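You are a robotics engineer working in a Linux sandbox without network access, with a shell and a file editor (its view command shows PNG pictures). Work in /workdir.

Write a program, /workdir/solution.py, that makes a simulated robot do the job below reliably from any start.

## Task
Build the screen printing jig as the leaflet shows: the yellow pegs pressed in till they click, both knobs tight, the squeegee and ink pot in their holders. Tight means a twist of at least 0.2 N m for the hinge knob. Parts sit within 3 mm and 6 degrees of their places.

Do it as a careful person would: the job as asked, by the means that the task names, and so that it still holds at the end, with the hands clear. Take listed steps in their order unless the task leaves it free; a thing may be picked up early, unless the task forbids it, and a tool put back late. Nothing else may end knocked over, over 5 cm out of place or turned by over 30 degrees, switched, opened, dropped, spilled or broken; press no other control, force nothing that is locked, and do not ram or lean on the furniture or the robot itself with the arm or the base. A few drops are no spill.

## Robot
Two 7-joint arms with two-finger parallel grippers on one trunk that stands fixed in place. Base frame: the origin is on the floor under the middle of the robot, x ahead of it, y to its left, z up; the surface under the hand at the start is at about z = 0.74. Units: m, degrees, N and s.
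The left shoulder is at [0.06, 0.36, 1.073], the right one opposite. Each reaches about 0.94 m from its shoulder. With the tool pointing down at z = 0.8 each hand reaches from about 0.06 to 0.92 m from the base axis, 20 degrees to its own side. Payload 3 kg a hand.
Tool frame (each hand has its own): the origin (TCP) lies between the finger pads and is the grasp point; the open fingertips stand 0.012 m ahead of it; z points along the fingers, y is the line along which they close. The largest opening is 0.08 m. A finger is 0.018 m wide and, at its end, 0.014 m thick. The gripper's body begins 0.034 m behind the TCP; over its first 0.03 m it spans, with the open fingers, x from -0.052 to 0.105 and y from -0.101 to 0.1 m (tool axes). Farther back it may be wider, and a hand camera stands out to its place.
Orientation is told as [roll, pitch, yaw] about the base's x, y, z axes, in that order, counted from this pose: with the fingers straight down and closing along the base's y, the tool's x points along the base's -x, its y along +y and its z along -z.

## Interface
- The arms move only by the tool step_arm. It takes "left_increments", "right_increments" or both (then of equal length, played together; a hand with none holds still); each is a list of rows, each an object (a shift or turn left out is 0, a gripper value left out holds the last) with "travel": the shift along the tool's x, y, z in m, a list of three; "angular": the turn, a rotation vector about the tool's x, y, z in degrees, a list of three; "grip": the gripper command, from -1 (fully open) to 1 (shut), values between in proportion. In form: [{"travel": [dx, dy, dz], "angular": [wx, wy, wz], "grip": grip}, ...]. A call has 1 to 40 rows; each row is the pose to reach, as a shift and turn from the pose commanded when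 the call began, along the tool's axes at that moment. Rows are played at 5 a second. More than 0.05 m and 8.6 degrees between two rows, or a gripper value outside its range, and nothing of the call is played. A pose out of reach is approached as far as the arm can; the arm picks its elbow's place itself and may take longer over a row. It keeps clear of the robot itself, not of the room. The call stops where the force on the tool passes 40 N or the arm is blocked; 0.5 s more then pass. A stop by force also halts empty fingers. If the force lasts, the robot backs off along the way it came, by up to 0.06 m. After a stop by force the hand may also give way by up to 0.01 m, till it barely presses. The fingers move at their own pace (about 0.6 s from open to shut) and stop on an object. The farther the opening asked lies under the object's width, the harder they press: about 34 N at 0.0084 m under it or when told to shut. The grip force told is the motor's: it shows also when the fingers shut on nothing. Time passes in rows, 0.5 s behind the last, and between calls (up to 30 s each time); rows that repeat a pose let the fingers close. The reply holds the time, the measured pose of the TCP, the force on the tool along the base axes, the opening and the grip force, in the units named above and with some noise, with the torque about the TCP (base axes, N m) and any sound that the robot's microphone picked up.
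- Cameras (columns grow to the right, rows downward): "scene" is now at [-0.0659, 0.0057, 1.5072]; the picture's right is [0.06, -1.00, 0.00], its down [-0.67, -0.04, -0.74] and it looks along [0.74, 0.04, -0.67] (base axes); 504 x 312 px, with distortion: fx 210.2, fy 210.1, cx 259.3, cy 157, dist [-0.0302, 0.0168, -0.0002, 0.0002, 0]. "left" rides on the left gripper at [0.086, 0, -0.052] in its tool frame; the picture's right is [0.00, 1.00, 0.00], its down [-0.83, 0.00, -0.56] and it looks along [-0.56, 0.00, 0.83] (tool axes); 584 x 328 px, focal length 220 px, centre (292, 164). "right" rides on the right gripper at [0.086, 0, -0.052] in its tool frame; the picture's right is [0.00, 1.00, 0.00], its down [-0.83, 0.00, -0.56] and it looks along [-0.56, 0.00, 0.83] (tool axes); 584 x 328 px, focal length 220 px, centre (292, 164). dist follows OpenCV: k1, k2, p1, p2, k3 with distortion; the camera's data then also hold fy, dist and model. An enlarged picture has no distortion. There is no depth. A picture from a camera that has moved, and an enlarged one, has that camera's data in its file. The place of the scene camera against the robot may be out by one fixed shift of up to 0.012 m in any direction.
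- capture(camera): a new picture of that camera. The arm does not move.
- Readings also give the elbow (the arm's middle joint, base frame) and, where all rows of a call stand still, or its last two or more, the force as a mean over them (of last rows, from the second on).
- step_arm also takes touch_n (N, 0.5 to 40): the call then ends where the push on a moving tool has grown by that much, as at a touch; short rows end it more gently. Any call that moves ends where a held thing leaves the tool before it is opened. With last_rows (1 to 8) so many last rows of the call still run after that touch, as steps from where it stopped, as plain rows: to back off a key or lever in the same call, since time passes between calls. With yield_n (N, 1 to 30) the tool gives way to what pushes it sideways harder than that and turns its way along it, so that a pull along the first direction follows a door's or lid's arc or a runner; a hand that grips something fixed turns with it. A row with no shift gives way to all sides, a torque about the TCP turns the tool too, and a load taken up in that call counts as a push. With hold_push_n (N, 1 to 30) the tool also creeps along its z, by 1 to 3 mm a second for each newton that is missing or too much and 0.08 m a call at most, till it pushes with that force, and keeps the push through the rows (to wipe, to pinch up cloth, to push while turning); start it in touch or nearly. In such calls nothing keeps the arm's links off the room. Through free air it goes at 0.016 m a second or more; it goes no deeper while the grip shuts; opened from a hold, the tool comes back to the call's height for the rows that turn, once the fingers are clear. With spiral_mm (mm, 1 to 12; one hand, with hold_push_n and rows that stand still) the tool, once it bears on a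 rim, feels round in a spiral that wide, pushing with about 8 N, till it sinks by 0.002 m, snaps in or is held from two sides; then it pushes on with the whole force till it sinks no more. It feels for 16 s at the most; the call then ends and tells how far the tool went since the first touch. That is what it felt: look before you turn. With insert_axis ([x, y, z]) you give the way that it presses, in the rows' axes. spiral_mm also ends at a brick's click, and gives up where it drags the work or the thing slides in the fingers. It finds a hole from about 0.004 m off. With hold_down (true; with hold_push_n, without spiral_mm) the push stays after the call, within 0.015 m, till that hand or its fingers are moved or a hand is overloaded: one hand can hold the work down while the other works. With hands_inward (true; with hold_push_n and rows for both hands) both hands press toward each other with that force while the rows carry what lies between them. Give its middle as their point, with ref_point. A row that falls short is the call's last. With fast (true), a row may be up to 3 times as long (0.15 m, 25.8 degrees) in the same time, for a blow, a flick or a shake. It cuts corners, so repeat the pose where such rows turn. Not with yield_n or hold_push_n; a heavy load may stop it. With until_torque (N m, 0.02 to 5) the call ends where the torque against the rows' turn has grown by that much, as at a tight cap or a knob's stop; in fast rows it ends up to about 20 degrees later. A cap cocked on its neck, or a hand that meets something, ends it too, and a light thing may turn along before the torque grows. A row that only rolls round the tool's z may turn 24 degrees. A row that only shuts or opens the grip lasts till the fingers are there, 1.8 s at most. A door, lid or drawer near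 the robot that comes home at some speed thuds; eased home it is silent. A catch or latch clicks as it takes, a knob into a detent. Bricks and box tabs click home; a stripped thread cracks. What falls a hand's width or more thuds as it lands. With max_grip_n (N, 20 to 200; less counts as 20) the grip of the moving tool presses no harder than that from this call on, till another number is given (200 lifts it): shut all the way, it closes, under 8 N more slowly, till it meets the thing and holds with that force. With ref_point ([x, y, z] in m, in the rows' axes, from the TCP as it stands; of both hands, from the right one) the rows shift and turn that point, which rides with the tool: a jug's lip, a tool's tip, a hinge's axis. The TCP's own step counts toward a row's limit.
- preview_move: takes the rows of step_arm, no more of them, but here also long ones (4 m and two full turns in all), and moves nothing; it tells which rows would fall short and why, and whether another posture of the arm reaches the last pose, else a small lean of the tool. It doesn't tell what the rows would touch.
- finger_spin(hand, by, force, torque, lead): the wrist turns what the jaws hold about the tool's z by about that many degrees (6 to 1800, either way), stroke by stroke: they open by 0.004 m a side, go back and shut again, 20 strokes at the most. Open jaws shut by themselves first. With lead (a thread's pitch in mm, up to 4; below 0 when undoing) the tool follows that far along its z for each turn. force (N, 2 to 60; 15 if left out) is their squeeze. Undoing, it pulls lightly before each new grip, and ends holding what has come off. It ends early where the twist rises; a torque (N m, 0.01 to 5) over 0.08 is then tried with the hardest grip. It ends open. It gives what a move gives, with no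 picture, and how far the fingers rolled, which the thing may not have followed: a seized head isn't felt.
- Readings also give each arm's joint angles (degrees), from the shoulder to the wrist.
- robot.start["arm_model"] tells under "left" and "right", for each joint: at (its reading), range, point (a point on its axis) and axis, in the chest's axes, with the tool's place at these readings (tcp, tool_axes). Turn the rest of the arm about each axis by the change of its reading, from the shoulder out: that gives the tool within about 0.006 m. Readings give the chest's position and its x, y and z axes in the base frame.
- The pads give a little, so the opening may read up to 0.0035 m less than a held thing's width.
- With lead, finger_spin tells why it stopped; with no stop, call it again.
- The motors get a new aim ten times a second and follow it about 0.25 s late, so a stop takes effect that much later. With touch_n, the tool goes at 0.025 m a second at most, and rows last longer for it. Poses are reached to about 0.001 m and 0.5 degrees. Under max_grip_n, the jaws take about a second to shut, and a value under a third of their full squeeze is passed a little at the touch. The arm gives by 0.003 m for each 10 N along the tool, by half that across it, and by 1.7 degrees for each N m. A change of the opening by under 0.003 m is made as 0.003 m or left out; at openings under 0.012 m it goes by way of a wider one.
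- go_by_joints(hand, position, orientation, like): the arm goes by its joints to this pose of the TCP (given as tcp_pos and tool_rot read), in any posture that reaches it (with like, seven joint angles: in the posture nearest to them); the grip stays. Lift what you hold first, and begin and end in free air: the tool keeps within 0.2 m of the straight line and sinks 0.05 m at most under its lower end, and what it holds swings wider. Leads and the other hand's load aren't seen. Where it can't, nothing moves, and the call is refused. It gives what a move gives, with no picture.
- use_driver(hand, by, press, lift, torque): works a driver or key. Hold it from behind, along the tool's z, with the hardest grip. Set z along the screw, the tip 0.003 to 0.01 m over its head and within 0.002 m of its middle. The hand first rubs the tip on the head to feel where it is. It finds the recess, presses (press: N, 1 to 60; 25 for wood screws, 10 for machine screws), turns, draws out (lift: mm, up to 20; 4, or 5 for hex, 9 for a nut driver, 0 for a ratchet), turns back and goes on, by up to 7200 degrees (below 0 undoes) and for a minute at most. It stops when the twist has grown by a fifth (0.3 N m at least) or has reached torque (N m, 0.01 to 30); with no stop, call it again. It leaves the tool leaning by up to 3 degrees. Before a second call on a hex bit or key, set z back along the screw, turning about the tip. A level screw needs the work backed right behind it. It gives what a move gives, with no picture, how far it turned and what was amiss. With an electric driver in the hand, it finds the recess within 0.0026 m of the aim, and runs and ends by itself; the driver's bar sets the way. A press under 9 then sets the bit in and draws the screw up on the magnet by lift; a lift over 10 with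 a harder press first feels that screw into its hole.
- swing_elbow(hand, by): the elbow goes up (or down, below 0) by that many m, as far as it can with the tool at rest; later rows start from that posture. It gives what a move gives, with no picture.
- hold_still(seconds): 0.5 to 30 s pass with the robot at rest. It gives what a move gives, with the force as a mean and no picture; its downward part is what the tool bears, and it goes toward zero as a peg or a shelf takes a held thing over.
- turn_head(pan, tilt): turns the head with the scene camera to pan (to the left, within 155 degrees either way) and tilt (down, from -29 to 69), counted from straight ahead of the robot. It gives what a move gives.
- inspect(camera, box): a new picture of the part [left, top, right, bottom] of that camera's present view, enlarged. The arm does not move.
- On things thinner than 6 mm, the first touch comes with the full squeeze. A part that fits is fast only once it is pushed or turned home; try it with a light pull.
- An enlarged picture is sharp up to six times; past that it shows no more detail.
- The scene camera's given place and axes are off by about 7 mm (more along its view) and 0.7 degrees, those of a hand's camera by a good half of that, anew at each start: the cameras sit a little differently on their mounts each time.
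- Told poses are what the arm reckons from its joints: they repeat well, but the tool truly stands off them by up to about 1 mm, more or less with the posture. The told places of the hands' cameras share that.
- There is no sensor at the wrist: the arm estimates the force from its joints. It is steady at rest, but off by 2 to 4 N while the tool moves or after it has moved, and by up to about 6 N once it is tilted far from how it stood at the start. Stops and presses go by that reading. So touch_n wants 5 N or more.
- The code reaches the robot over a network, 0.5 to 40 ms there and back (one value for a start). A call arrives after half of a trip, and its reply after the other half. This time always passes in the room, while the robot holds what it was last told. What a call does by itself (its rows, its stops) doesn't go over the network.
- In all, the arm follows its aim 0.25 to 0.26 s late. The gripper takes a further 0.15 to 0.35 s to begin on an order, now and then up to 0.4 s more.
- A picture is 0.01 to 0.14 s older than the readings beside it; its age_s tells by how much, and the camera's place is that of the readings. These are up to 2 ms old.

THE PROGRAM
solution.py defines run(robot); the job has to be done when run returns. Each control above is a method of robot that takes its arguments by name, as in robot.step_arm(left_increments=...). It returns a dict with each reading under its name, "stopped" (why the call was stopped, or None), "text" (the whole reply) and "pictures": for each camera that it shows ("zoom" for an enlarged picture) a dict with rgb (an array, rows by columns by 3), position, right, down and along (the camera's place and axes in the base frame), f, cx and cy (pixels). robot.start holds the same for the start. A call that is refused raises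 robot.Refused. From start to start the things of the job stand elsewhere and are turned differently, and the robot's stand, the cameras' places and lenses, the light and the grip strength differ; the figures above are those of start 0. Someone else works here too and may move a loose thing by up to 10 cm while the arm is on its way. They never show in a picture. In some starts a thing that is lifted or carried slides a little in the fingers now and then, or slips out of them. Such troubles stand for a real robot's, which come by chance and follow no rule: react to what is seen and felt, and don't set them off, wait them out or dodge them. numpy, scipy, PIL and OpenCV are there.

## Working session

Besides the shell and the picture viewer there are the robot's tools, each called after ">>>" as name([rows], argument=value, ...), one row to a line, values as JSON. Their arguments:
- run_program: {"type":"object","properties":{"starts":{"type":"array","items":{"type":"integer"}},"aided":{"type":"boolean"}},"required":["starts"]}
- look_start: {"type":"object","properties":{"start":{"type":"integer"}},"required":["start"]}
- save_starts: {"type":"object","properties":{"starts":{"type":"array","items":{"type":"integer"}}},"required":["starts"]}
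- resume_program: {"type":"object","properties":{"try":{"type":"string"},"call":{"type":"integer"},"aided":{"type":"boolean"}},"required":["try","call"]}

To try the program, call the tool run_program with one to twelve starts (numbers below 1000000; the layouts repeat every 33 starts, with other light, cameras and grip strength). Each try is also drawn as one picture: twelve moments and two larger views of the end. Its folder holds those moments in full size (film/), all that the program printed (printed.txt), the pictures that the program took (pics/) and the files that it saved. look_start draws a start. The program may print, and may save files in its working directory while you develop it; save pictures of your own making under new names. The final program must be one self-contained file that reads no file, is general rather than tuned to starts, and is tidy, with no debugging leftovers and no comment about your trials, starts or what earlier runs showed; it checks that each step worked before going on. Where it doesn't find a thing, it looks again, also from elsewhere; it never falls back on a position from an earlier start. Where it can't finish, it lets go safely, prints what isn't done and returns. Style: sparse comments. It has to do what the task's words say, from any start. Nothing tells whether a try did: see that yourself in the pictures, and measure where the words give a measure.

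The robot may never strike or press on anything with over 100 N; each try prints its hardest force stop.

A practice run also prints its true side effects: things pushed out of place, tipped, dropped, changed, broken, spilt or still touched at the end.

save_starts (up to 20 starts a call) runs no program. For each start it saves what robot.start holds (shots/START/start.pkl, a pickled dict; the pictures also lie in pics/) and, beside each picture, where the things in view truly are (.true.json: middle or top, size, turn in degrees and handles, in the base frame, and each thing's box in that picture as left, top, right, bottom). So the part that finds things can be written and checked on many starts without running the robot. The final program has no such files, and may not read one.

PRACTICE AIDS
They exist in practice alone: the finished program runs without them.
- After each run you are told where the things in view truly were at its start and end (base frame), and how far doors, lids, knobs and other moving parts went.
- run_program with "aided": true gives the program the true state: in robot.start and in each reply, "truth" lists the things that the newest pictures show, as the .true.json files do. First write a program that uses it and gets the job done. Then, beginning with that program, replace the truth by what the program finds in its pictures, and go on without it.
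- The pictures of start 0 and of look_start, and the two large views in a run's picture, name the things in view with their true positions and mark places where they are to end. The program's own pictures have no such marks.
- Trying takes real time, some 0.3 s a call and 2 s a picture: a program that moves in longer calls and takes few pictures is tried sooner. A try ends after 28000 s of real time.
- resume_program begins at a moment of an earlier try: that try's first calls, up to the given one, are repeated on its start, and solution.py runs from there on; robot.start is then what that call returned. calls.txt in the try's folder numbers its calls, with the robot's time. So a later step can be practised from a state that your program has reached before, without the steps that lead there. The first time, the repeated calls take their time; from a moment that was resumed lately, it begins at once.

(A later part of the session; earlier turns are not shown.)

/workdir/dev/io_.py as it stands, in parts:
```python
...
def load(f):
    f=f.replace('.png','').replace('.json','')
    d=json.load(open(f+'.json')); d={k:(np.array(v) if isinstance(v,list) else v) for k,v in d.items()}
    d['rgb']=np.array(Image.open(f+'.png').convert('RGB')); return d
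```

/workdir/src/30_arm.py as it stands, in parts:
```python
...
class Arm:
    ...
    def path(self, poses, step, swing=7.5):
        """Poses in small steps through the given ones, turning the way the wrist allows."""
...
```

>>> run_program(starts=[0,1,3,4,6,7,8,9,10,11,12,13])

```text
start 0: the program ran to its end; ended at 58 s after 51 calls; force stops 0; side effects: none; picture: runs/012_start0/film.png
truly, at the start (base frame, m): printing jig base middle [0.732, 0.05, 0.771], turned -90.0 degrees; screen bumper middle [0.697, -0.305, 0.761], turned 44.0 degrees; tag platen middle [0.837, -0.389, 0.755], turned -44.0 degrees; hinge shim middle [0.667, 0.469, 0.758], turned 94.0 degrees; hinge block middle [0.632, 0.407, 0.759], turned -89.0 degrees; keeper plate middle [0.633, 0.354, 0.759], turned -89.0 degrees; hinge shim middle [0.627, -0.356, 0.752], turned 115.0 degrees; hinge block middle [0.629, -0.251, 0.759], turned -94.0 degrees; keeper plate middle [0.633, -0.198, 0.759], turned -94.0 degrees; tag screen middle [0.873, 0.39, 0.756], turned -173.0 degrees; tag squeegee middle [0.858, -0.257, 0.757], turned 60.0 degrees; sealed ink pot middle [0.635, 0.235, 0.77], turned -89.0 degrees; register peg middle [0.731, -0.144, 0.763], turned -94.0 degrees; register peg middle [0.691, -0.2, 0.755], turned -155.0 degrees; register peg middle [0.767, -0.225, 0.755], turned 49.0 degrees; hinge knob middle [0.634, 0.295, 0.757], turned -89.0 degrees
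truly, at the end (base frame, m): printing jig base middle [0.732, 0.05, 0.771], turned -90.0 degrees; screen bumper middle [0.697, -0.305, 0.761], turned 44.0 degrees; tag platen middle [0.837, -0.389, 0.755], turned -44.0 degrees; hinge shim middle [0.667, 0.469, 0.758], turned 94.0 degrees; hinge block middle [0.632, 0.407, 0.759], turned -89.0 degrees; keeper plate middle [0.633, 0.354, 0.759], turned -89.0 degrees; hinge shim middle [0.627, -0.356, 0.752], turned 115.0 degrees; hinge block middle [0.629, -0.251, 0.759], turned -94.0 degrees; keeper plate middle [0.633, -0.198, 0.759], turned -94.0 degrees; tag screen middle [0.873, 0.39, 0.756], turned -173.0 degrees; tag squeegee middle [0.858, -0.257, 0.757], turned 60.0 degrees; sealed ink pot middle [0.635, 0.235, 0.77], turned -89.0 degrees; register peg middle [0.731, -0.144, 0.763], turned -94.0 degrees; register peg middle [0.691, -0.2, 0.755], turned -155.0 degrees; register peg middle [0.767, -0.225, 0.755], turned 49.0 degrees; hinge knob middle [0.634, 0.295, 0.757], turned -89.0 degrees

start 1: the program ran to its end; ended at 58 s after 51 calls; force stops 0; side effects: none; picture: runs/012_start1/film.png
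truly, at the start (base frame, m): printing jig base middle [0.732, -0.05, 0.771], turned -90.0 degrees; screen bumper middle [0.733, -0.422, 0.761], turned 57.0 degrees; tag platen middle [0.86, -0.403, 0.755], turned 10.0 degrees; hinge shim middle [0.727, 0.37, 0.752], turned 122.0 degrees; hinge block middle [0.65, 0.334, 0.759], turned -151.0 degrees; keeper plate middle [0.64, 0.214, 0.756], turned -131.0 degrees; hinge shim middle [0.627, -0.401, 0.76], turned -90.0 degrees; hinge block middle [0.638, -0.316, 0.759], turned -171.0 degrees; keeper plate middle [0.653, -0.479, 0.751], turned 98.0 degrees; tag screen middle [0.82, 0.237, 0.756], turned -89.0 degrees; tag squeegee middle [0.806, -0.203, 0.759], turned -151.0 degrees; sealed ink pot middle [0.648, 0.124, 0.77], turned -89.0 degrees; register peg middle [0.722, -0.235, 0.763], turned -90.0 degrees; register peg middle [0.66, -0.256, 0.755], turned 90.0 degrees; register peg middle [0.759, -0.382, 0.755], turned -23.0 degrees; hinge knob middle [0.734, 0.107, 0.757], turned -175.0 degrees
truly, at the end (base frame, m): printing jig base middle [0.732, -0.05, 0.771], turned -90.0 degrees; screen bumper middle [0.733, -0.422, 0.761], turned 57.0 degrees; tag platen middle [0.86, -0.403, 0.755], turned 10.0 degrees; hinge shim middle [0.727, 0.37, 0.752], turned 122.0 degrees; hinge block middle [0.65, 0.334, 0.759], turned -151.0 degrees; keeper plate middle [0.64, 0.214, 0.756], turned -131.0 degrees; hinge shim middle [0.627, -0.401, 0.76], turned -90.0 degrees; hinge block middle [0.638, -0.316, 0.759], turned -171.0 degrees; keeper plate middle [0.653, -0.479, 0.751], turned 98.0 degrees; tag screen middle [0.82, 0.237, 0.756], turned -89.0 degrees; tag squeegee middle [0.806, -0.203, 0.759], turned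 -151.0 degrees; sealed ink pot middle [0.648, 0.124, 0.77], turned -89.0 degrees; register peg middle [0.722, -0.235, 0.763], turned -90.0 degrees; register peg middle [0.66, -0.256, 0.755], turned 90.0 degrees; register peg middle [0.759, -0.382, 0.755], turned -23.0 degrees; hinge knob middle [0.734, 0.107, 0.757], turned -175.0 degrees

start 3: the program ran to its end; ended at 58 s after 51 calls; force stops 0; side effects: none; picture: runs/012_start3/film.png
truly, at the start (base frame, m): printing jig base middle [0.732, -0.1, 0.771], turned -90.0 degrees; screen bumper middle [0.753, -0.421, 0.761], turned -37.0 degrees; tag platen middle [0.816, -0.527, 0.755], turned -122.0 degrees; hinge shim middle [0.629, 0.329, 0.754], turned -116.0 degrees; hinge block middle [0.632, 0.249, 0.759], turned -91.0 degrees; keeper plate middle [0.631, 0.196, 0.759], turned -91.0 degrees; hinge shim middle [0.627, -0.451, 0.76], turned -90.0 degrees; hinge block middle [0.638, -0.387, 0.759], turned -72.0 degrees; keeper plate middle [0.682, -0.27, 0.751], turned -22.0 degrees; tag screen middle [0.805, 0.185, 0.756], turned -91.0 degrees; tag squeegee middle [0.869, -0.39, 0.757], turned -65.0 degrees; sealed ink pot middle [0.645, 0.07, 0.77], turned -173.0 degrees; register peg middle [0.76, -0.266, 0.755], turned 24.0 degrees; register peg middle [0.689, -0.481, 0.755], turned -115.0 degrees; register peg middle [0.695, -0.407, 0.755], turned -169.0 degrees; hinge knob middle [0.631, 0.137, 0.757], turned -91.0 degrees
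truly, at the end (base frame, m): printing jig base middle [0.732, -0.1, 0.771], turned -90.0 degrees; screen bumper middle [0.753, -0.421, 0.761], turned -37.0 degrees; tag platen middle [0.816, -0.527, 0.755], turned -122.0 degrees; hinge shim middle [0.629, 0.329, 0.754], turned -116.0 degrees; hinge block middle [0.632, 0.249, 0.759], turned -91.0 degrees; keeper plate middle [0.631, 0.196, 0.759], turned -91.0 degrees; hinge shim middle [0.627, -0.451, 0.76], turned -90.0 degrees; hinge block middle [0.638, -0.387, 0.759], turned -72.0 degrees; keeper plate middle [0.682, -0.27, 0.751], turned -22.0 degrees; tag screen middle [0.805, 0.185, 0.756], turned -91.0 degrees; tag squeegee middle [0.869, -0.39, 0.757], turned -65.0 degrees; sealed ink pot middle [0.645, 0.07, 0.77], turned -173.0 degrees; register peg middle [0.76, -0.266, 0.755], turned 24.0 degrees; register peg middle [0.689, -0.481, 0.755], turned -115.0 degrees; register peg middle [0.695, -0.407, 0.755], turned -169.0 degrees; hinge knob middle [0.631, 0.137, 0.757], turned -91.0 degrees

start 4: the program ran to its end; ended at 57 s after 51 calls; force stops 0; side effects: none; picture: runs/012_start4/film.png
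truly, at the start (base frame, m): printing jig base middle [0.782, -0.15, 0.771], turned -90.0 degrees; screen bumper middle [0.793, -0.435, 0.761], turned 71.0 degrees; tag platen middle [0.895, -0.58, 0.755], turned 124.0 degrees; hinge shim middle [0.821, 0.274, 0.752], turned 99.0 degrees; hinge block middle [0.728, 0.236, 0.759], turned 178.0 degrees; keeper plate middle [0.695, 0.175, 0.751], turned -91.0 degrees; hinge shim middle [0.689, -0.593, 0.751], turned 14.0 degrees; hinge block middle [0.677, -0.448, 0.759], turned -90.0 degrees; keeper plate middle [0.677, -0.395, 0.759], turned -90.0 degrees; tag screen middle [0.865, 0.14, 0.756], turned -88.0 degrees; tag squeegee middle [0.885, -0.47, 0.757], turned 56.0 degrees; sealed ink pot middle [0.695, 0.026, 0.77], turned -88.0 degrees; register peg middle [0.772, -0.335, 0.763], turned -90.0 degrees; register peg middle [0.735, -0.388, 0.755], turned 54.0 degrees; register peg middle [0.813, -0.4, 0.755], turned 178.0 degrees; hinge knob middle [0.73, 0.092, 0.757], turned -21.0 degrees
truly, at the end (base frame, m): printing jig base middle [0.782, -0.15, 0.771], turned -90.0 degrees; screen bumper middle [0.793, -0.435, 0.761], turned 71.0 degrees; tag platen middle [0.895, -0.58, 0.755], turned 124.0 degrees; hinge shim middle [0.821, 0.274, 0.752], turned 99.0 degrees; hinge block middle [0.728, 0.236, 0.759], turned 178.0 degrees; keeper plate middle [0.695, 0.175, 0.751], turned -91.0 degrees; hinge shim middle [0.689, -0.593, 0.751], turned 14.0 degrees; hinge block middle [0.677, -0.448, 0.759], turned -90.0 degrees; keeper plate middle [0.677, -0.395, 0.759], turned -90.0 degrees; tag screen middle [0.865, 0.14, 0.756], turned -88.0 degrees; tag squeegee middle [0.885, -0.47, 0.757], turned 56.0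 degrees; sealed ink pot middle [0.695, 0.026, 0.77], turned -88.0 degrees; register peg middle [0.772, -0.335, 0.763], turned -90.0 degrees; register peg middle [0.735, -0.388, 0.755], turned 54.0 degrees; register peg middle [0.813, -0.4, 0.755], turned 178.0 degrees; hinge knob middle [0.73, 0.092, 0.757], turned -21.0 degrees

start 6: the program ran to its end; ended at 59 s after 51 calls; force stops 0; side effects: none; picture: runs/012_start6/film.png
truly, at the start (base frame, m): printing jig base middle [0.771, -0.01, 0.771], turned -2.0 degrees; screen bumper middle [0.749, -0.318, 0.761], turned -4.0 degrees; tag platen middle [0.838, -0.429, 0.755], turned -154.0 degrees; hinge shim middle [0.677, 0.41, 0.76], turned -90.0 degrees; hinge block middle [0.803, 0.432, 0.759], turned 61.0 degrees; keeper plate middle [0.677, 0.304, 0.759], turned -90.0 degrees; hinge shim middle [0.701, -0.389, 0.752], turned -72.0 degrees; hinge block middle [0.677, -0.298, 0.759], turned -90.0 degrees; keeper plate middle [0.677, -0.245, 0.759], turned -90.0 degrees; tag screen middle [0.851, 0.295, 0.756], turned -90.0 degrees; tag squeegee middle [0.89, -0.324, 0.775], turned -19.0 degrees; sealed ink pot middle [0.68, 0.16, 0.77], turned 52.0 degrees; register peg middle [0.808, -0.194, 0.755], turned -127.0 degrees; register peg middle [0.772, -0.235, 0.763], turned -90.0 degrees; register peg middle [0.814, -0.27, 0.755], turned 57.0 degrees; hinge knob middle [0.677, 0.245, 0.757], turned -90.0 degrees
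truly, at the end (base frame, m): printing jig base middle [0.771, -0.01, 0.771], turned -2.0 degrees; screen bumper middle [0.749, -0.318, 0.761], turned -4.0 degrees; tag platen middle [0.838, -0.429, 0.755], turned -154.0 degrees; hinge shim middle [0.677, 0.41, 0.76], turned -90.0 degrees; hinge block middle [0.803, 0.432, 0.759], turned 61.0 degrees; keeper plate middle [0.677, 0.304, 0.759], turned -90.0 degrees; hinge shim middle [0.701, -0.389, 0.752], turned -72.0 degrees; hinge block middle [0.677, -0.298, 0.759], turned -90.0 degrees; keeper plate middle [0.677, -0.245, 0.759], turned -90.0 degrees; tag screen middle [0.851, 0.295, 0.756], turned -90.0 degrees; tag squeegee middle [0.89, -0.324, 0.775], turned -19.0 degrees; sealed ink pot middle [0.68, 0.16, 0.77], turned 52.0 degrees; register peg middle [0.808, -0.194, 0.755], turned -127.0 degrees; register peg middle [0.772, -0.235, 0.763], turned -90.0 degrees; register peg middle [0.814, -0.27, 0.755], turned 57.0 degrees; hinge knob middle [0.677, 0.245, 0.757], turned -90.0 degrees

start 7: the program ran to its end; ended at 58 s after 51 calls; force stops 0; side effects: none; picture: runs/012_start7/film.png
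truly, at the start (base frame, m): printing jig base middle [0.782, -0.15, 0.771], turned -90.0 degrees; screen bumper middle [0.804, -0.413, 0.761], turned -29.0 degrees; tag platen middle [0.853, -0.591, 0.755], turned 93.0 degrees; hinge shim middle [0.684, 0.262, 0.76], turned -90.0 degrees; hinge block middle [0.684, 0.209, 0.759], turned -90.0 degrees; keeper plate middle [0.684, 0.156, 0.759], turned -90.0 degrees; hinge shim middle [0.674, -0.506, 0.76], turned -88.0 degrees; hinge block middle [0.672, -0.453, 0.759], turned -88.0 degrees; keeper plate middle [0.738, -0.584, 0.751], turned 25.0 degrees; tag screen middle [0.853, 0.127, 0.756], turned -90.0 degrees; tag squeegee middle [0.918, -0.44, 0.775], turned 111.0 degrees; sealed ink pot middle [0.681, 0.012, 0.77], turned 127.0 degrees; register peg middle [0.723, -0.338, 0.755], turned -42.0 degrees; register peg middle [0.774, -0.526, 0.755], turned 15.0 degrees; register peg middle [0.812, -0.522, 0.755], turned -27.0 degrees; hinge knob middle [0.705, 0.109, 0.757], turned -133.0 degrees
truly, at the end (base frame, m): printing jig base middle [0.782, -0.15, 0.771], turned -90.0 degrees; screen bumper middle [0.804, -0.413, 0.761], turned -29.0 degrees; tag platen middle [0.853, -0.591, 0.755], turned 93.0 degrees; hinge shim middle [0.684, 0.262, 0.76], turned -90.0 degrees; hinge block middle [0.684, 0.209, 0.759], turned -90.0 degrees; keeper plate middle [0.684, 0.156, 0.759], turned -90.0 degrees; hinge shim middle [0.674, -0.506, 0.76], turned -88.0 degrees; hinge block middle [0.672, -0.453, 0.759], turned -88.0 degrees; keeper plate middle [0.738, -0.584, 0.751], turned 25.0 degrees; tag screen middle [0.853, 0.127, 0.756], turned -90.0 degrees; tag squeegee middle [0.918, -0.44, 0.775], turned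 111.0 degrees; sealed ink pot middle [0.681, 0.012, 0.77], turned 127.0 degrees; register peg middle [0.723, -0.338, 0.755], turned -42.0 degrees; register peg middle [0.774, -0.526, 0.755], turned 15.0 degrees; register peg middle [0.812, -0.522, 0.755], turned -27.0 degrees; hinge knob middle [0.705, 0.109, 0.757], turned -133.0 degrees

start 8: the program ran to its end; ended at 57 s after 51 calls; force stops 0; side effects: none; picture: runs/012_start8/film.png
truly, at the start (base frame, m): printing jig base middle [0.782, -0.1, 0.771], turned -90.0 degrees; screen bumper middle [0.746, -0.432, 0.761], turned -173.0 degrees; tag platen middle [0.867, -0.443, 0.755], turned 62.0 degrees; hinge shim middle [0.685, 0.319, 0.76], turned -91.0 degrees; hinge block middle [0.684, 0.266, 0.759], turned -91.0 degrees; keeper plate middle [0.683, 0.213, 0.759], turned -91.0 degrees; hinge shim middle [0.728, -0.533, 0.752], turned 30.0 degrees; hinge block middle [0.817, -0.544, 0.758], turned -28.0 degrees; keeper plate middle [0.727, -0.263, 0.751], turned -12.0 degrees; tag screen middle [0.856, 0.2, 0.756], turned -91.0 degrees; tag squeegee middle [0.874, -0.265, 0.775], turned -179.0 degrees; sealed ink pot middle [0.713, 0.094, 0.77], turned 13.0 degrees; register peg middle [0.799, -0.29, 0.755], turned -90.0 degrees; register peg middle [0.729, -0.372, 0.755], turned -121.0 degrees; register peg middle [0.772, -0.385, 0.763], turned -90.0 degrees; hinge knob middle [0.719, 0.163, 0.757], turned 93.0 degrees
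truly, at the end (base frame, m): printing jig base middle [0.782, -0.1, 0.771], turned -90.0 degrees; screen bumper middle [0.746, -0.432, 0.761], turned -173.0 degrees; tag platen middle [0.867, -0.443, 0.755], turned 62.0 degrees; hinge shim middle [0.685, 0.319, 0.76], turned -91.0 degrees; hinge block middle [0.684, 0.266, 0.759], turned -91.0 degrees; keeper plate middle [0.683, 0.213, 0.759], turned -91.0 degrees; hinge shim middle [0.728, -0.533, 0.752], turned 30.0 degrees; hinge block middle [0.817, -0.544, 0.758], turned -28.0 degrees; keeper plate middle [0.727, -0.263, 0.751], turned -12.0 degrees; tag screen middle [0.856, 0.2, 0.756], turned -91.0 degrees; tag squeegee middle [0.874, -0.265, 0.775], turned -179.0 degrees; sealed ink pot middle [0.713, 0.094, 0.77], turned 13.0 degrees; register peg middle [0.799, -0.29, 0.755], turned -90.0 degrees; register peg middle [0.729, -0.372, 0.755], turned -121.0 degrees; register peg middle [0.772, -0.385, 0.763], turned -90.0 degrees; hinge knob middle [0.719, 0.163, 0.757], turned 93.0 degrees

start 9: the program ran to its end; ended at 57 s after 51 calls; force stops 0; side effects: none; picture: runs/012_start9/film.png
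truly, at the start (base frame, m): printing jig base middle [0.732, -0.1, 0.771], turned -90.0 degrees; screen bumper middle [0.691, -0.415, 0.761], turned -103.0 degrees; tag platen middle [0.825, -0.456, 0.755], turned 93.0 degrees; hinge shim middle [0.632, 0.156, 0.752], turned 119.0 degrees; hinge block middle [0.647, 0.237, 0.759], turned 149.0 degrees; keeper plate middle [0.751, 0.335, 0.751], turned 96.0 degrees; hinge shim middle [0.771, -0.536, 0.752], turned 1.0 degrees; hinge block middle [0.631, -0.522, 0.759], turned 124.0 degrees; keeper plate middle [0.652, -0.284, 0.751], turned -6.0 degrees; tag screen middle [0.801, 0.195, 0.756], turned -90.0 degrees; tag squeegee middle [0.868, -0.324, 0.775], turned -160.0 degrees; sealed ink pot middle [0.627, 0.085, 0.77], turned -90.0 degrees; register peg middle [0.751, -0.282, 0.755], turned -61.0 degrees; register peg middle [0.765, -0.327, 0.755], turned 30.0 degrees; register peg middle [0.703, -0.471, 0.755], turned 41.0 degrees; hinge knob middle [0.695, 0.071, 0.757], turned 100.0 degrees
truly, at the end (base frame, m): printing jig base middle [0.732, -0.1, 0.771], turned -90.0 degrees; screen bumper middle [0.691, -0.415, 0.761], turned -103.0 degrees; tag platen middle [0.825, -0.456, 0.755], turned 93.0 degrees; hinge shim middle [0.632, 0.156, 0.752], turned 119.0 degrees; hinge block middle [0.647, 0.237, 0.759], turned 149.0 degrees; keeper plate middle [0.751, 0.335, 0.751], turned 96.0 degrees; hinge shim middle [0.771, -0.536, 0.752], turned 1.0 degrees; hinge block middle [0.631, -0.522, 0.759], turned 124.0 degrees; keeper plate middle [0.652, -0.284, 0.751], turned -6.0 degrees; tag screen middle [0.801, 0.195, 0.756], turned -90.0 degrees; tag squeegee middle [0.868, -0.324, 0.775], turned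 -160.0 degrees; sealed ink pot middle [0.627, 0.085, 0.77], turned -90.0 degrees; register peg middle [0.751, -0.282, 0.755], turned -61.0 degrees; register peg middle [0.765, -0.327, 0.755], turned 30.0 degrees; register peg middle [0.703, -0.471, 0.755], turned 41.0 degrees; hinge knob middle [0.695, 0.071, 0.757], turned 100.0 degrees

start 10: the program ran to its end; ended at 57 s after 51 calls; force stops 0; side effects: none; picture: runs/012_start10/film.png
truly, at the start (base frame, m): printing jig base middle [0.732, -0.05, 0.771], turned -90.0 degrees; screen bumper middle [0.743, -0.394, 0.761], turned 96.0 degrees; tag platen middle [0.878, -0.477, 0.755], turned -98.0 degrees; hinge shim middle [0.635, 0.346, 0.76], turned -86.0 degrees; hinge block middle [0.639, 0.293, 0.759], turned -86.0 degrees; keeper plate middle [0.642, 0.24, 0.759], turned -86.0 degrees; hinge shim middle [0.627, -0.401, 0.76], turned -90.0 degrees; hinge block middle [0.627, -0.348, 0.759], turned -90.0 degrees; keeper plate middle [0.626, -0.479, 0.751], turned 101.0 degrees; tag screen middle [0.816, 0.243, 0.756], turned -86.0 degrees; tag squeegee middle [0.869, -0.316, 0.775], turned -15.0 degrees; sealed ink pot middle [0.682, 0.109, 0.77], turned 179.0 degrees; register peg middle [0.752, -0.216, 0.755], turned 46.0 degrees; register peg middle [0.688, -0.251, 0.755], turned 128.0 degrees; register peg middle [0.743, -0.317, 0.755], turned 96.0 degrees; hinge knob middle [0.646, 0.181, 0.757], turned -86.0 degrees
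truly, at the end (base frame, m): printing jig base middle [0.732, -0.05, 0.771], turned -90.0 degrees; screen bumper middle [0.743, -0.394, 0.761], turned 96.0 degrees; tag platen middle [0.878, -0.477, 0.755], turned -98.0 degrees; hinge shim middle [0.635, 0.346, 0.76], turned -86.0 degrees; hinge block middle [0.639, 0.293, 0.759], turned -86.0 degrees; keeper plate middle [0.642, 0.24, 0.759], turned -86.0 degrees; hinge shim middle [0.627, -0.401, 0.76], turned -90.0 degrees; hinge block middle [0.627, -0.348, 0.759], turned -90.0 degrees; keeper plate middle [0.626, -0.479, 0.751], turned 101.0 degrees; tag screen middle [0.816, 0.243, 0.756], turned -86.0 degrees; tag squeegee middle [0.869, -0.316, 0.775], turned -15.0 degrees; sealed ink pot middle [0.682, 0.109, 0.77], turned 179.0 degrees; register peg middle [0.752, -0.216, 0.755], turned 46.0 degrees; register peg middle [0.688, -0.251, 0.755], turned 128.0 degrees; register peg middle [0.743, -0.317, 0.755], turned 96.0 degrees; hinge knob middle [0.646, 0.181, 0.757], turned -86.0 degrees

start 11: the program ran to its end; ended at 59 s after 51 calls; force stops 0; side effects: none; picture: runs/012_start11/film.png
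truly, at the start (base frame, m): printing jig base middle [0.732, -0.05, 0.771], turned -90.0 degrees; screen bumper middle [0.764, -0.307, 0.761], turned -55.0 degrees; tag platen middle [0.803, -0.372, 0.755], turned -90.0 degrees; hinge shim middle [0.627, 0.36, 0.76], turned -90.0 degrees; hinge block middle [0.627, 0.307, 0.759], turned -90.0 degrees; keeper plate middle [0.621, 0.229, 0.756], turned -144.0 degrees; hinge shim middle [0.627, -0.401, 0.76], turned -90.0 degrees; hinge block middle [0.627, -0.348, 0.759], turned -90.0 degrees; keeper plate middle [0.75, -0.212, 0.751], turned -139.0 degrees; tag screen middle [0.796, 0.24, 0.756], turned 93.0 degrees; tag squeegee middle [0.876, -0.53, 0.75], turned 32.0 degrees; sealed ink pot middle [0.627, 0.135, 0.77], turned -90.0 degrees; register peg middle [0.62, -0.439, 0.755], turned -96.0 degrees; register peg middle [0.68, -0.39, 0.755], turned -140.0 degrees; register peg middle [0.722, -0.335, 0.763], turned -90.0 degrees; hinge knob middle [0.69, 0.373, 0.757], turned 96.0 degrees
truly, at the end (base frame, m): printing jig base middle [0.732, -0.05, 0.771], turned -90.0 degrees; tag platen middle [0.803, -0.372, 0.755], turned -90.0 degrees; hinge shim middle [0.627, 0.36, 0.76], turned -90.0 degrees; hinge block middle [0.627, 0.307, 0.759], turned -90.0 degrees; keeper plate middle [0.621, 0.229, 0.756], turned -144.0 degrees; hinge shim middle [0.627, -0.401, 0.76], turned -90.0 degrees; hinge block middle [0.627, -0.348, 0.759], turned -90.0 degrees; keeper plate middle [0.75, -0.212, 0.751], turned -139.0 degrees; tag screen middle [0.796, 0.24, 0.756], turned 93.0 degrees; tag squeegee middle [0.876, -0.53, 0.75], turned 32.0 degrees; sealed ink pot middle [0.627, 0.135, 0.77], turned -90.0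 degrees; register peg middle [0.62, -0.439, 0.755], turned -96.0 degrees; register peg middle [0.68, -0.39, 0.755], turned -140.0 degrees; register peg middle [0.722, -0.335, 0.763], turned -90.0 degrees; hinge knob middle [0.69, 0.373, 0.757], turned 96.0 degrees; hinge knob middle [0.627, -0.235, 0.757], turned -90.0 degrees

start 12: the program ran to its end; ended at 58 s after 51 calls; force stops 0; side effects: none; picture: runs/012_start12/film.png
truly, at the start (base frame, m): printing jig base middle [0.732, 0.05, 0.771], turned -90.0 degrees; screen bumper middle [0.722, -0.285, 0.764], turned -90.0 degrees; tag platen middle [0.879, -0.322, 0.755], turned 44.0 degrees; hinge shim middle [0.627, 0.46, 0.76], turned -90.0 degrees; hinge block middle [0.627, 0.407, 0.759], turned -90.0 degrees; keeper plate middle [0.668, 0.308, 0.751], turned 171.0 degrees; hinge shim middle [0.653, -0.393, 0.751], turned -54.0 degrees; hinge block middle [0.627, -0.248, 0.759], turned -90.0 degrees; keeper plate middle [0.624, -0.111, 0.751], turned -138.0 degrees; tag screen middle [0.821, 0.378, 0.756], turned -17.0 degrees; tag squeegee middle [0.812, -0.185, 0.777], turned -90.0 degrees; sealed ink pot middle [0.621, 0.264, 0.77], turned 6.0 degrees; register peg middle [0.763, -0.124, 0.755], turned 151.0 degrees; register peg middle [0.687, -0.168, 0.755], turned -52.0 degrees; register peg middle [0.752, -0.213, 0.755], turned -49.0 degrees; hinge knob middle [0.684, 0.219, 0.757], turned -92.0 degrees
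truly, at the end (base frame, m): printing jig base middle [0.732, 0.05, 0.771], turned -90.0 degrees; screen bumper middle [0.722, -0.285, 0.764], turned -90.0 degrees; tag platen middle [0.879, -0.322, 0.755], turned 44.0 degrees; hinge shim middle [0.627, 0.46, 0.76], turned -90.0 degrees; hinge block middle [0.627, 0.407, 0.759], turned -90.0 degrees; keeper plate middle [0.668, 0.308, 0.751], turned 171.0 degrees; hinge shim middle [0.653, -0.393, 0.751], turned -54.0 degrees; hinge block middle [0.627, -0.248, 0.759], turned -90.0 degrees; keeper plate middle [0.624, -0.111, 0.751], turned -138.0 degrees; tag screen middle [0.821, 0.378, 0.756], turned -17.0 degrees; tag squeegee middle [0.812, -0.185, 0.777], turned -90.0 degrees; sealed ink pot middle [0.621, 0.264, 0.77], turned 6.0 degrees; register peg middle [0.763, -0.124, 0.755], turned 151.0 degrees; register peg middle [0.687, -0.168, 0.755], turned -52.0 degrees; register peg middle [0.752, -0.213, 0.755], turned -49.0 degrees; hinge knob middle [0.684, 0.219, 0.757], turned -92.0 degrees

start 13: the program ran to its end; ended at 56 s after 51 calls; force stops 0; side effects: none; picture: runs/012_start13/film.png
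truly, at the start (base frame, m): printing jig base middle [0.732, -0.05, 0.771], turned -90.0 degrees; screen bumper middle [0.767, -0.344, 0.761], turned 47.0 degrees; tag platen middle [0.842, -0.397, 0.755], turned 161.0 degrees; hinge shim middle [0.655, 0.385, 0.752], turned 97.0 degrees; hinge block middle [0.62, 0.331, 0.759], turned -63.0 degrees; keeper plate middle [0.694, 0.114, 0.751], turned 78.0 degrees; hinge shim middle [0.627, -0.392, 0.76], turned -93.0 degrees; hinge block middle [0.651, -0.317, 0.759], turned -107.0 degrees; keeper plate middle [0.627, -0.227, 0.751], turned 173.0 degrees; tag screen middle [0.801, 0.245, 0.756], turned -90.0 degrees; tag squeegee middle [0.866, -0.283, 0.757], turned 87.0 degrees; sealed ink pot middle [0.627, 0.135, 0.77], turned -90.0 degrees; register peg middle [0.767, -0.235, 0.755], turned 86.0 degrees; register peg middle [0.696, -0.443, 0.755], turned 93.0 degrees; register peg middle [0.748, -0.386, 0.755], turned -50.0 degrees; hinge knob middle [0.669, 0.188, 0.757], turned -110.0 degrees
truly, at the end (base frame, m): printing jig base middle [0.732, -0.05, 0.771], turned -90.0 degrees; screen bumper middle [0.767, -0.344, 0.761], turned 47.0 degrees; tag platen middle [0.842, -0.397, 0.755], turned 161.0 degrees; hinge shim middle [0.655, 0.385, 0.752], turned 97.0 degrees; hinge block middle [0.62, 0.331, 0.759], turned -63.0 degrees; keeper plate middle [0.694, 0.114, 0.751], turned 78.0 degrees; hinge shim middle [0.627, -0.392, 0.76], turned -93.0 degrees; hinge block middle [0.651, -0.317, 0.759], turned -107.0 degrees; keeper plate middle [0.627, -0.227, 0.751], turned 173.0 degrees; tag screen middle [0.801, 0.245, 0.756], turned -90.0 degrees; tag squeegee middle [0.866, -0.283, 0.757], turned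 87.0 degrees; sealed ink pot middle [0.627, 0.135, 0.77], turned -90.0 degrees; register peg middle [0.767, -0.235, 0.755], turned 86.0 degrees; register peg middle [0.696, -0.443, 0.755], turned 93.0 degrees; register peg middle [0.748, -0.386, 0.755], turned -50.0 degrees; hinge knob middle [0.669, 0.188, 0.757], turned -110.0 degrees
```

```bash
cd /workdir; for d in runs/012_*; do echo $d $(tail -1 $d/log.txt) $(grep -c -E "reach|stopped" $d/log.txt) $(stat -c %y $d/data.pkl | cut -c12-19); done; df -h . | tail -1
```

```text
runs/012_start0 real time 80.93270349502563 0 02:47:29
runs/012_start1 real time 76.09556436538696 0 02:47:27
runs/012_start10 real time 78.96846961975098 0 02:47:58
runs/012_start11 real time 73.71210098266602 0 02:48:28
runs/012_start12 real time 76.30561685562134 0 02:48:27
runs/012_start13 real time 76.50529289245605 0 02:47:58
runs/012_start3 real time 78.62748384475708 0 02:48:00
runs/012_start4 real time 70.6615560054779 0 02:48:25
runs/012_start6 real time 75.83362984657288 0 02:47:26
runs/012_start7 real time 78.13679623603821 0 02:47:29
runs/012_start8 real time 71.94278717041016 0 02:48:26
runs/012_start9 real time 78.36059927940369 0 02:48:00
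/dev/vda        252G  2.0G   80G   3% /
```

```bash
cd /workdir
cat > dev/data.py <<'EOF'
import pickle,glob,json,numpy as np
def starts(): return sorted(int(p.split('start')[1].split('/')[0]) for p in glob.glob('runs/01[12]_start*/data.pkl'))
def data(s): return pickle.load(open(glob.glob(f'runs/01[12]_start{s}/data.pkl')[0],'rb'))
def truth(s):
    d=json.load(open(f'shots/{s%33}/pics/000_scene.true.json')); return d if isinstance(d,list) else d['things']
EOF
python - <<'EOF'
import sys; sys.path.insert(0,'dev')
from data import *
from PIL import Image
import cv2
ims=[]
for s in (1,4,7,8,11,13):
    d=data(s); g=d['views'][4][5]
    im=np.vstack([np.hstack([t['rgb'] for t in r]) for r in g]); ims.append(cv2.resize(im[:,200:968],None,fx=.66,fy=.66,interpolation=cv2.INTER_AREA))
Image.fromarray(np.vstack([np.hstack(ims[:3]),np.hstack(ims[3:])])).save('/tmp/m1.png')
EOF
```

```text
(no output)
```

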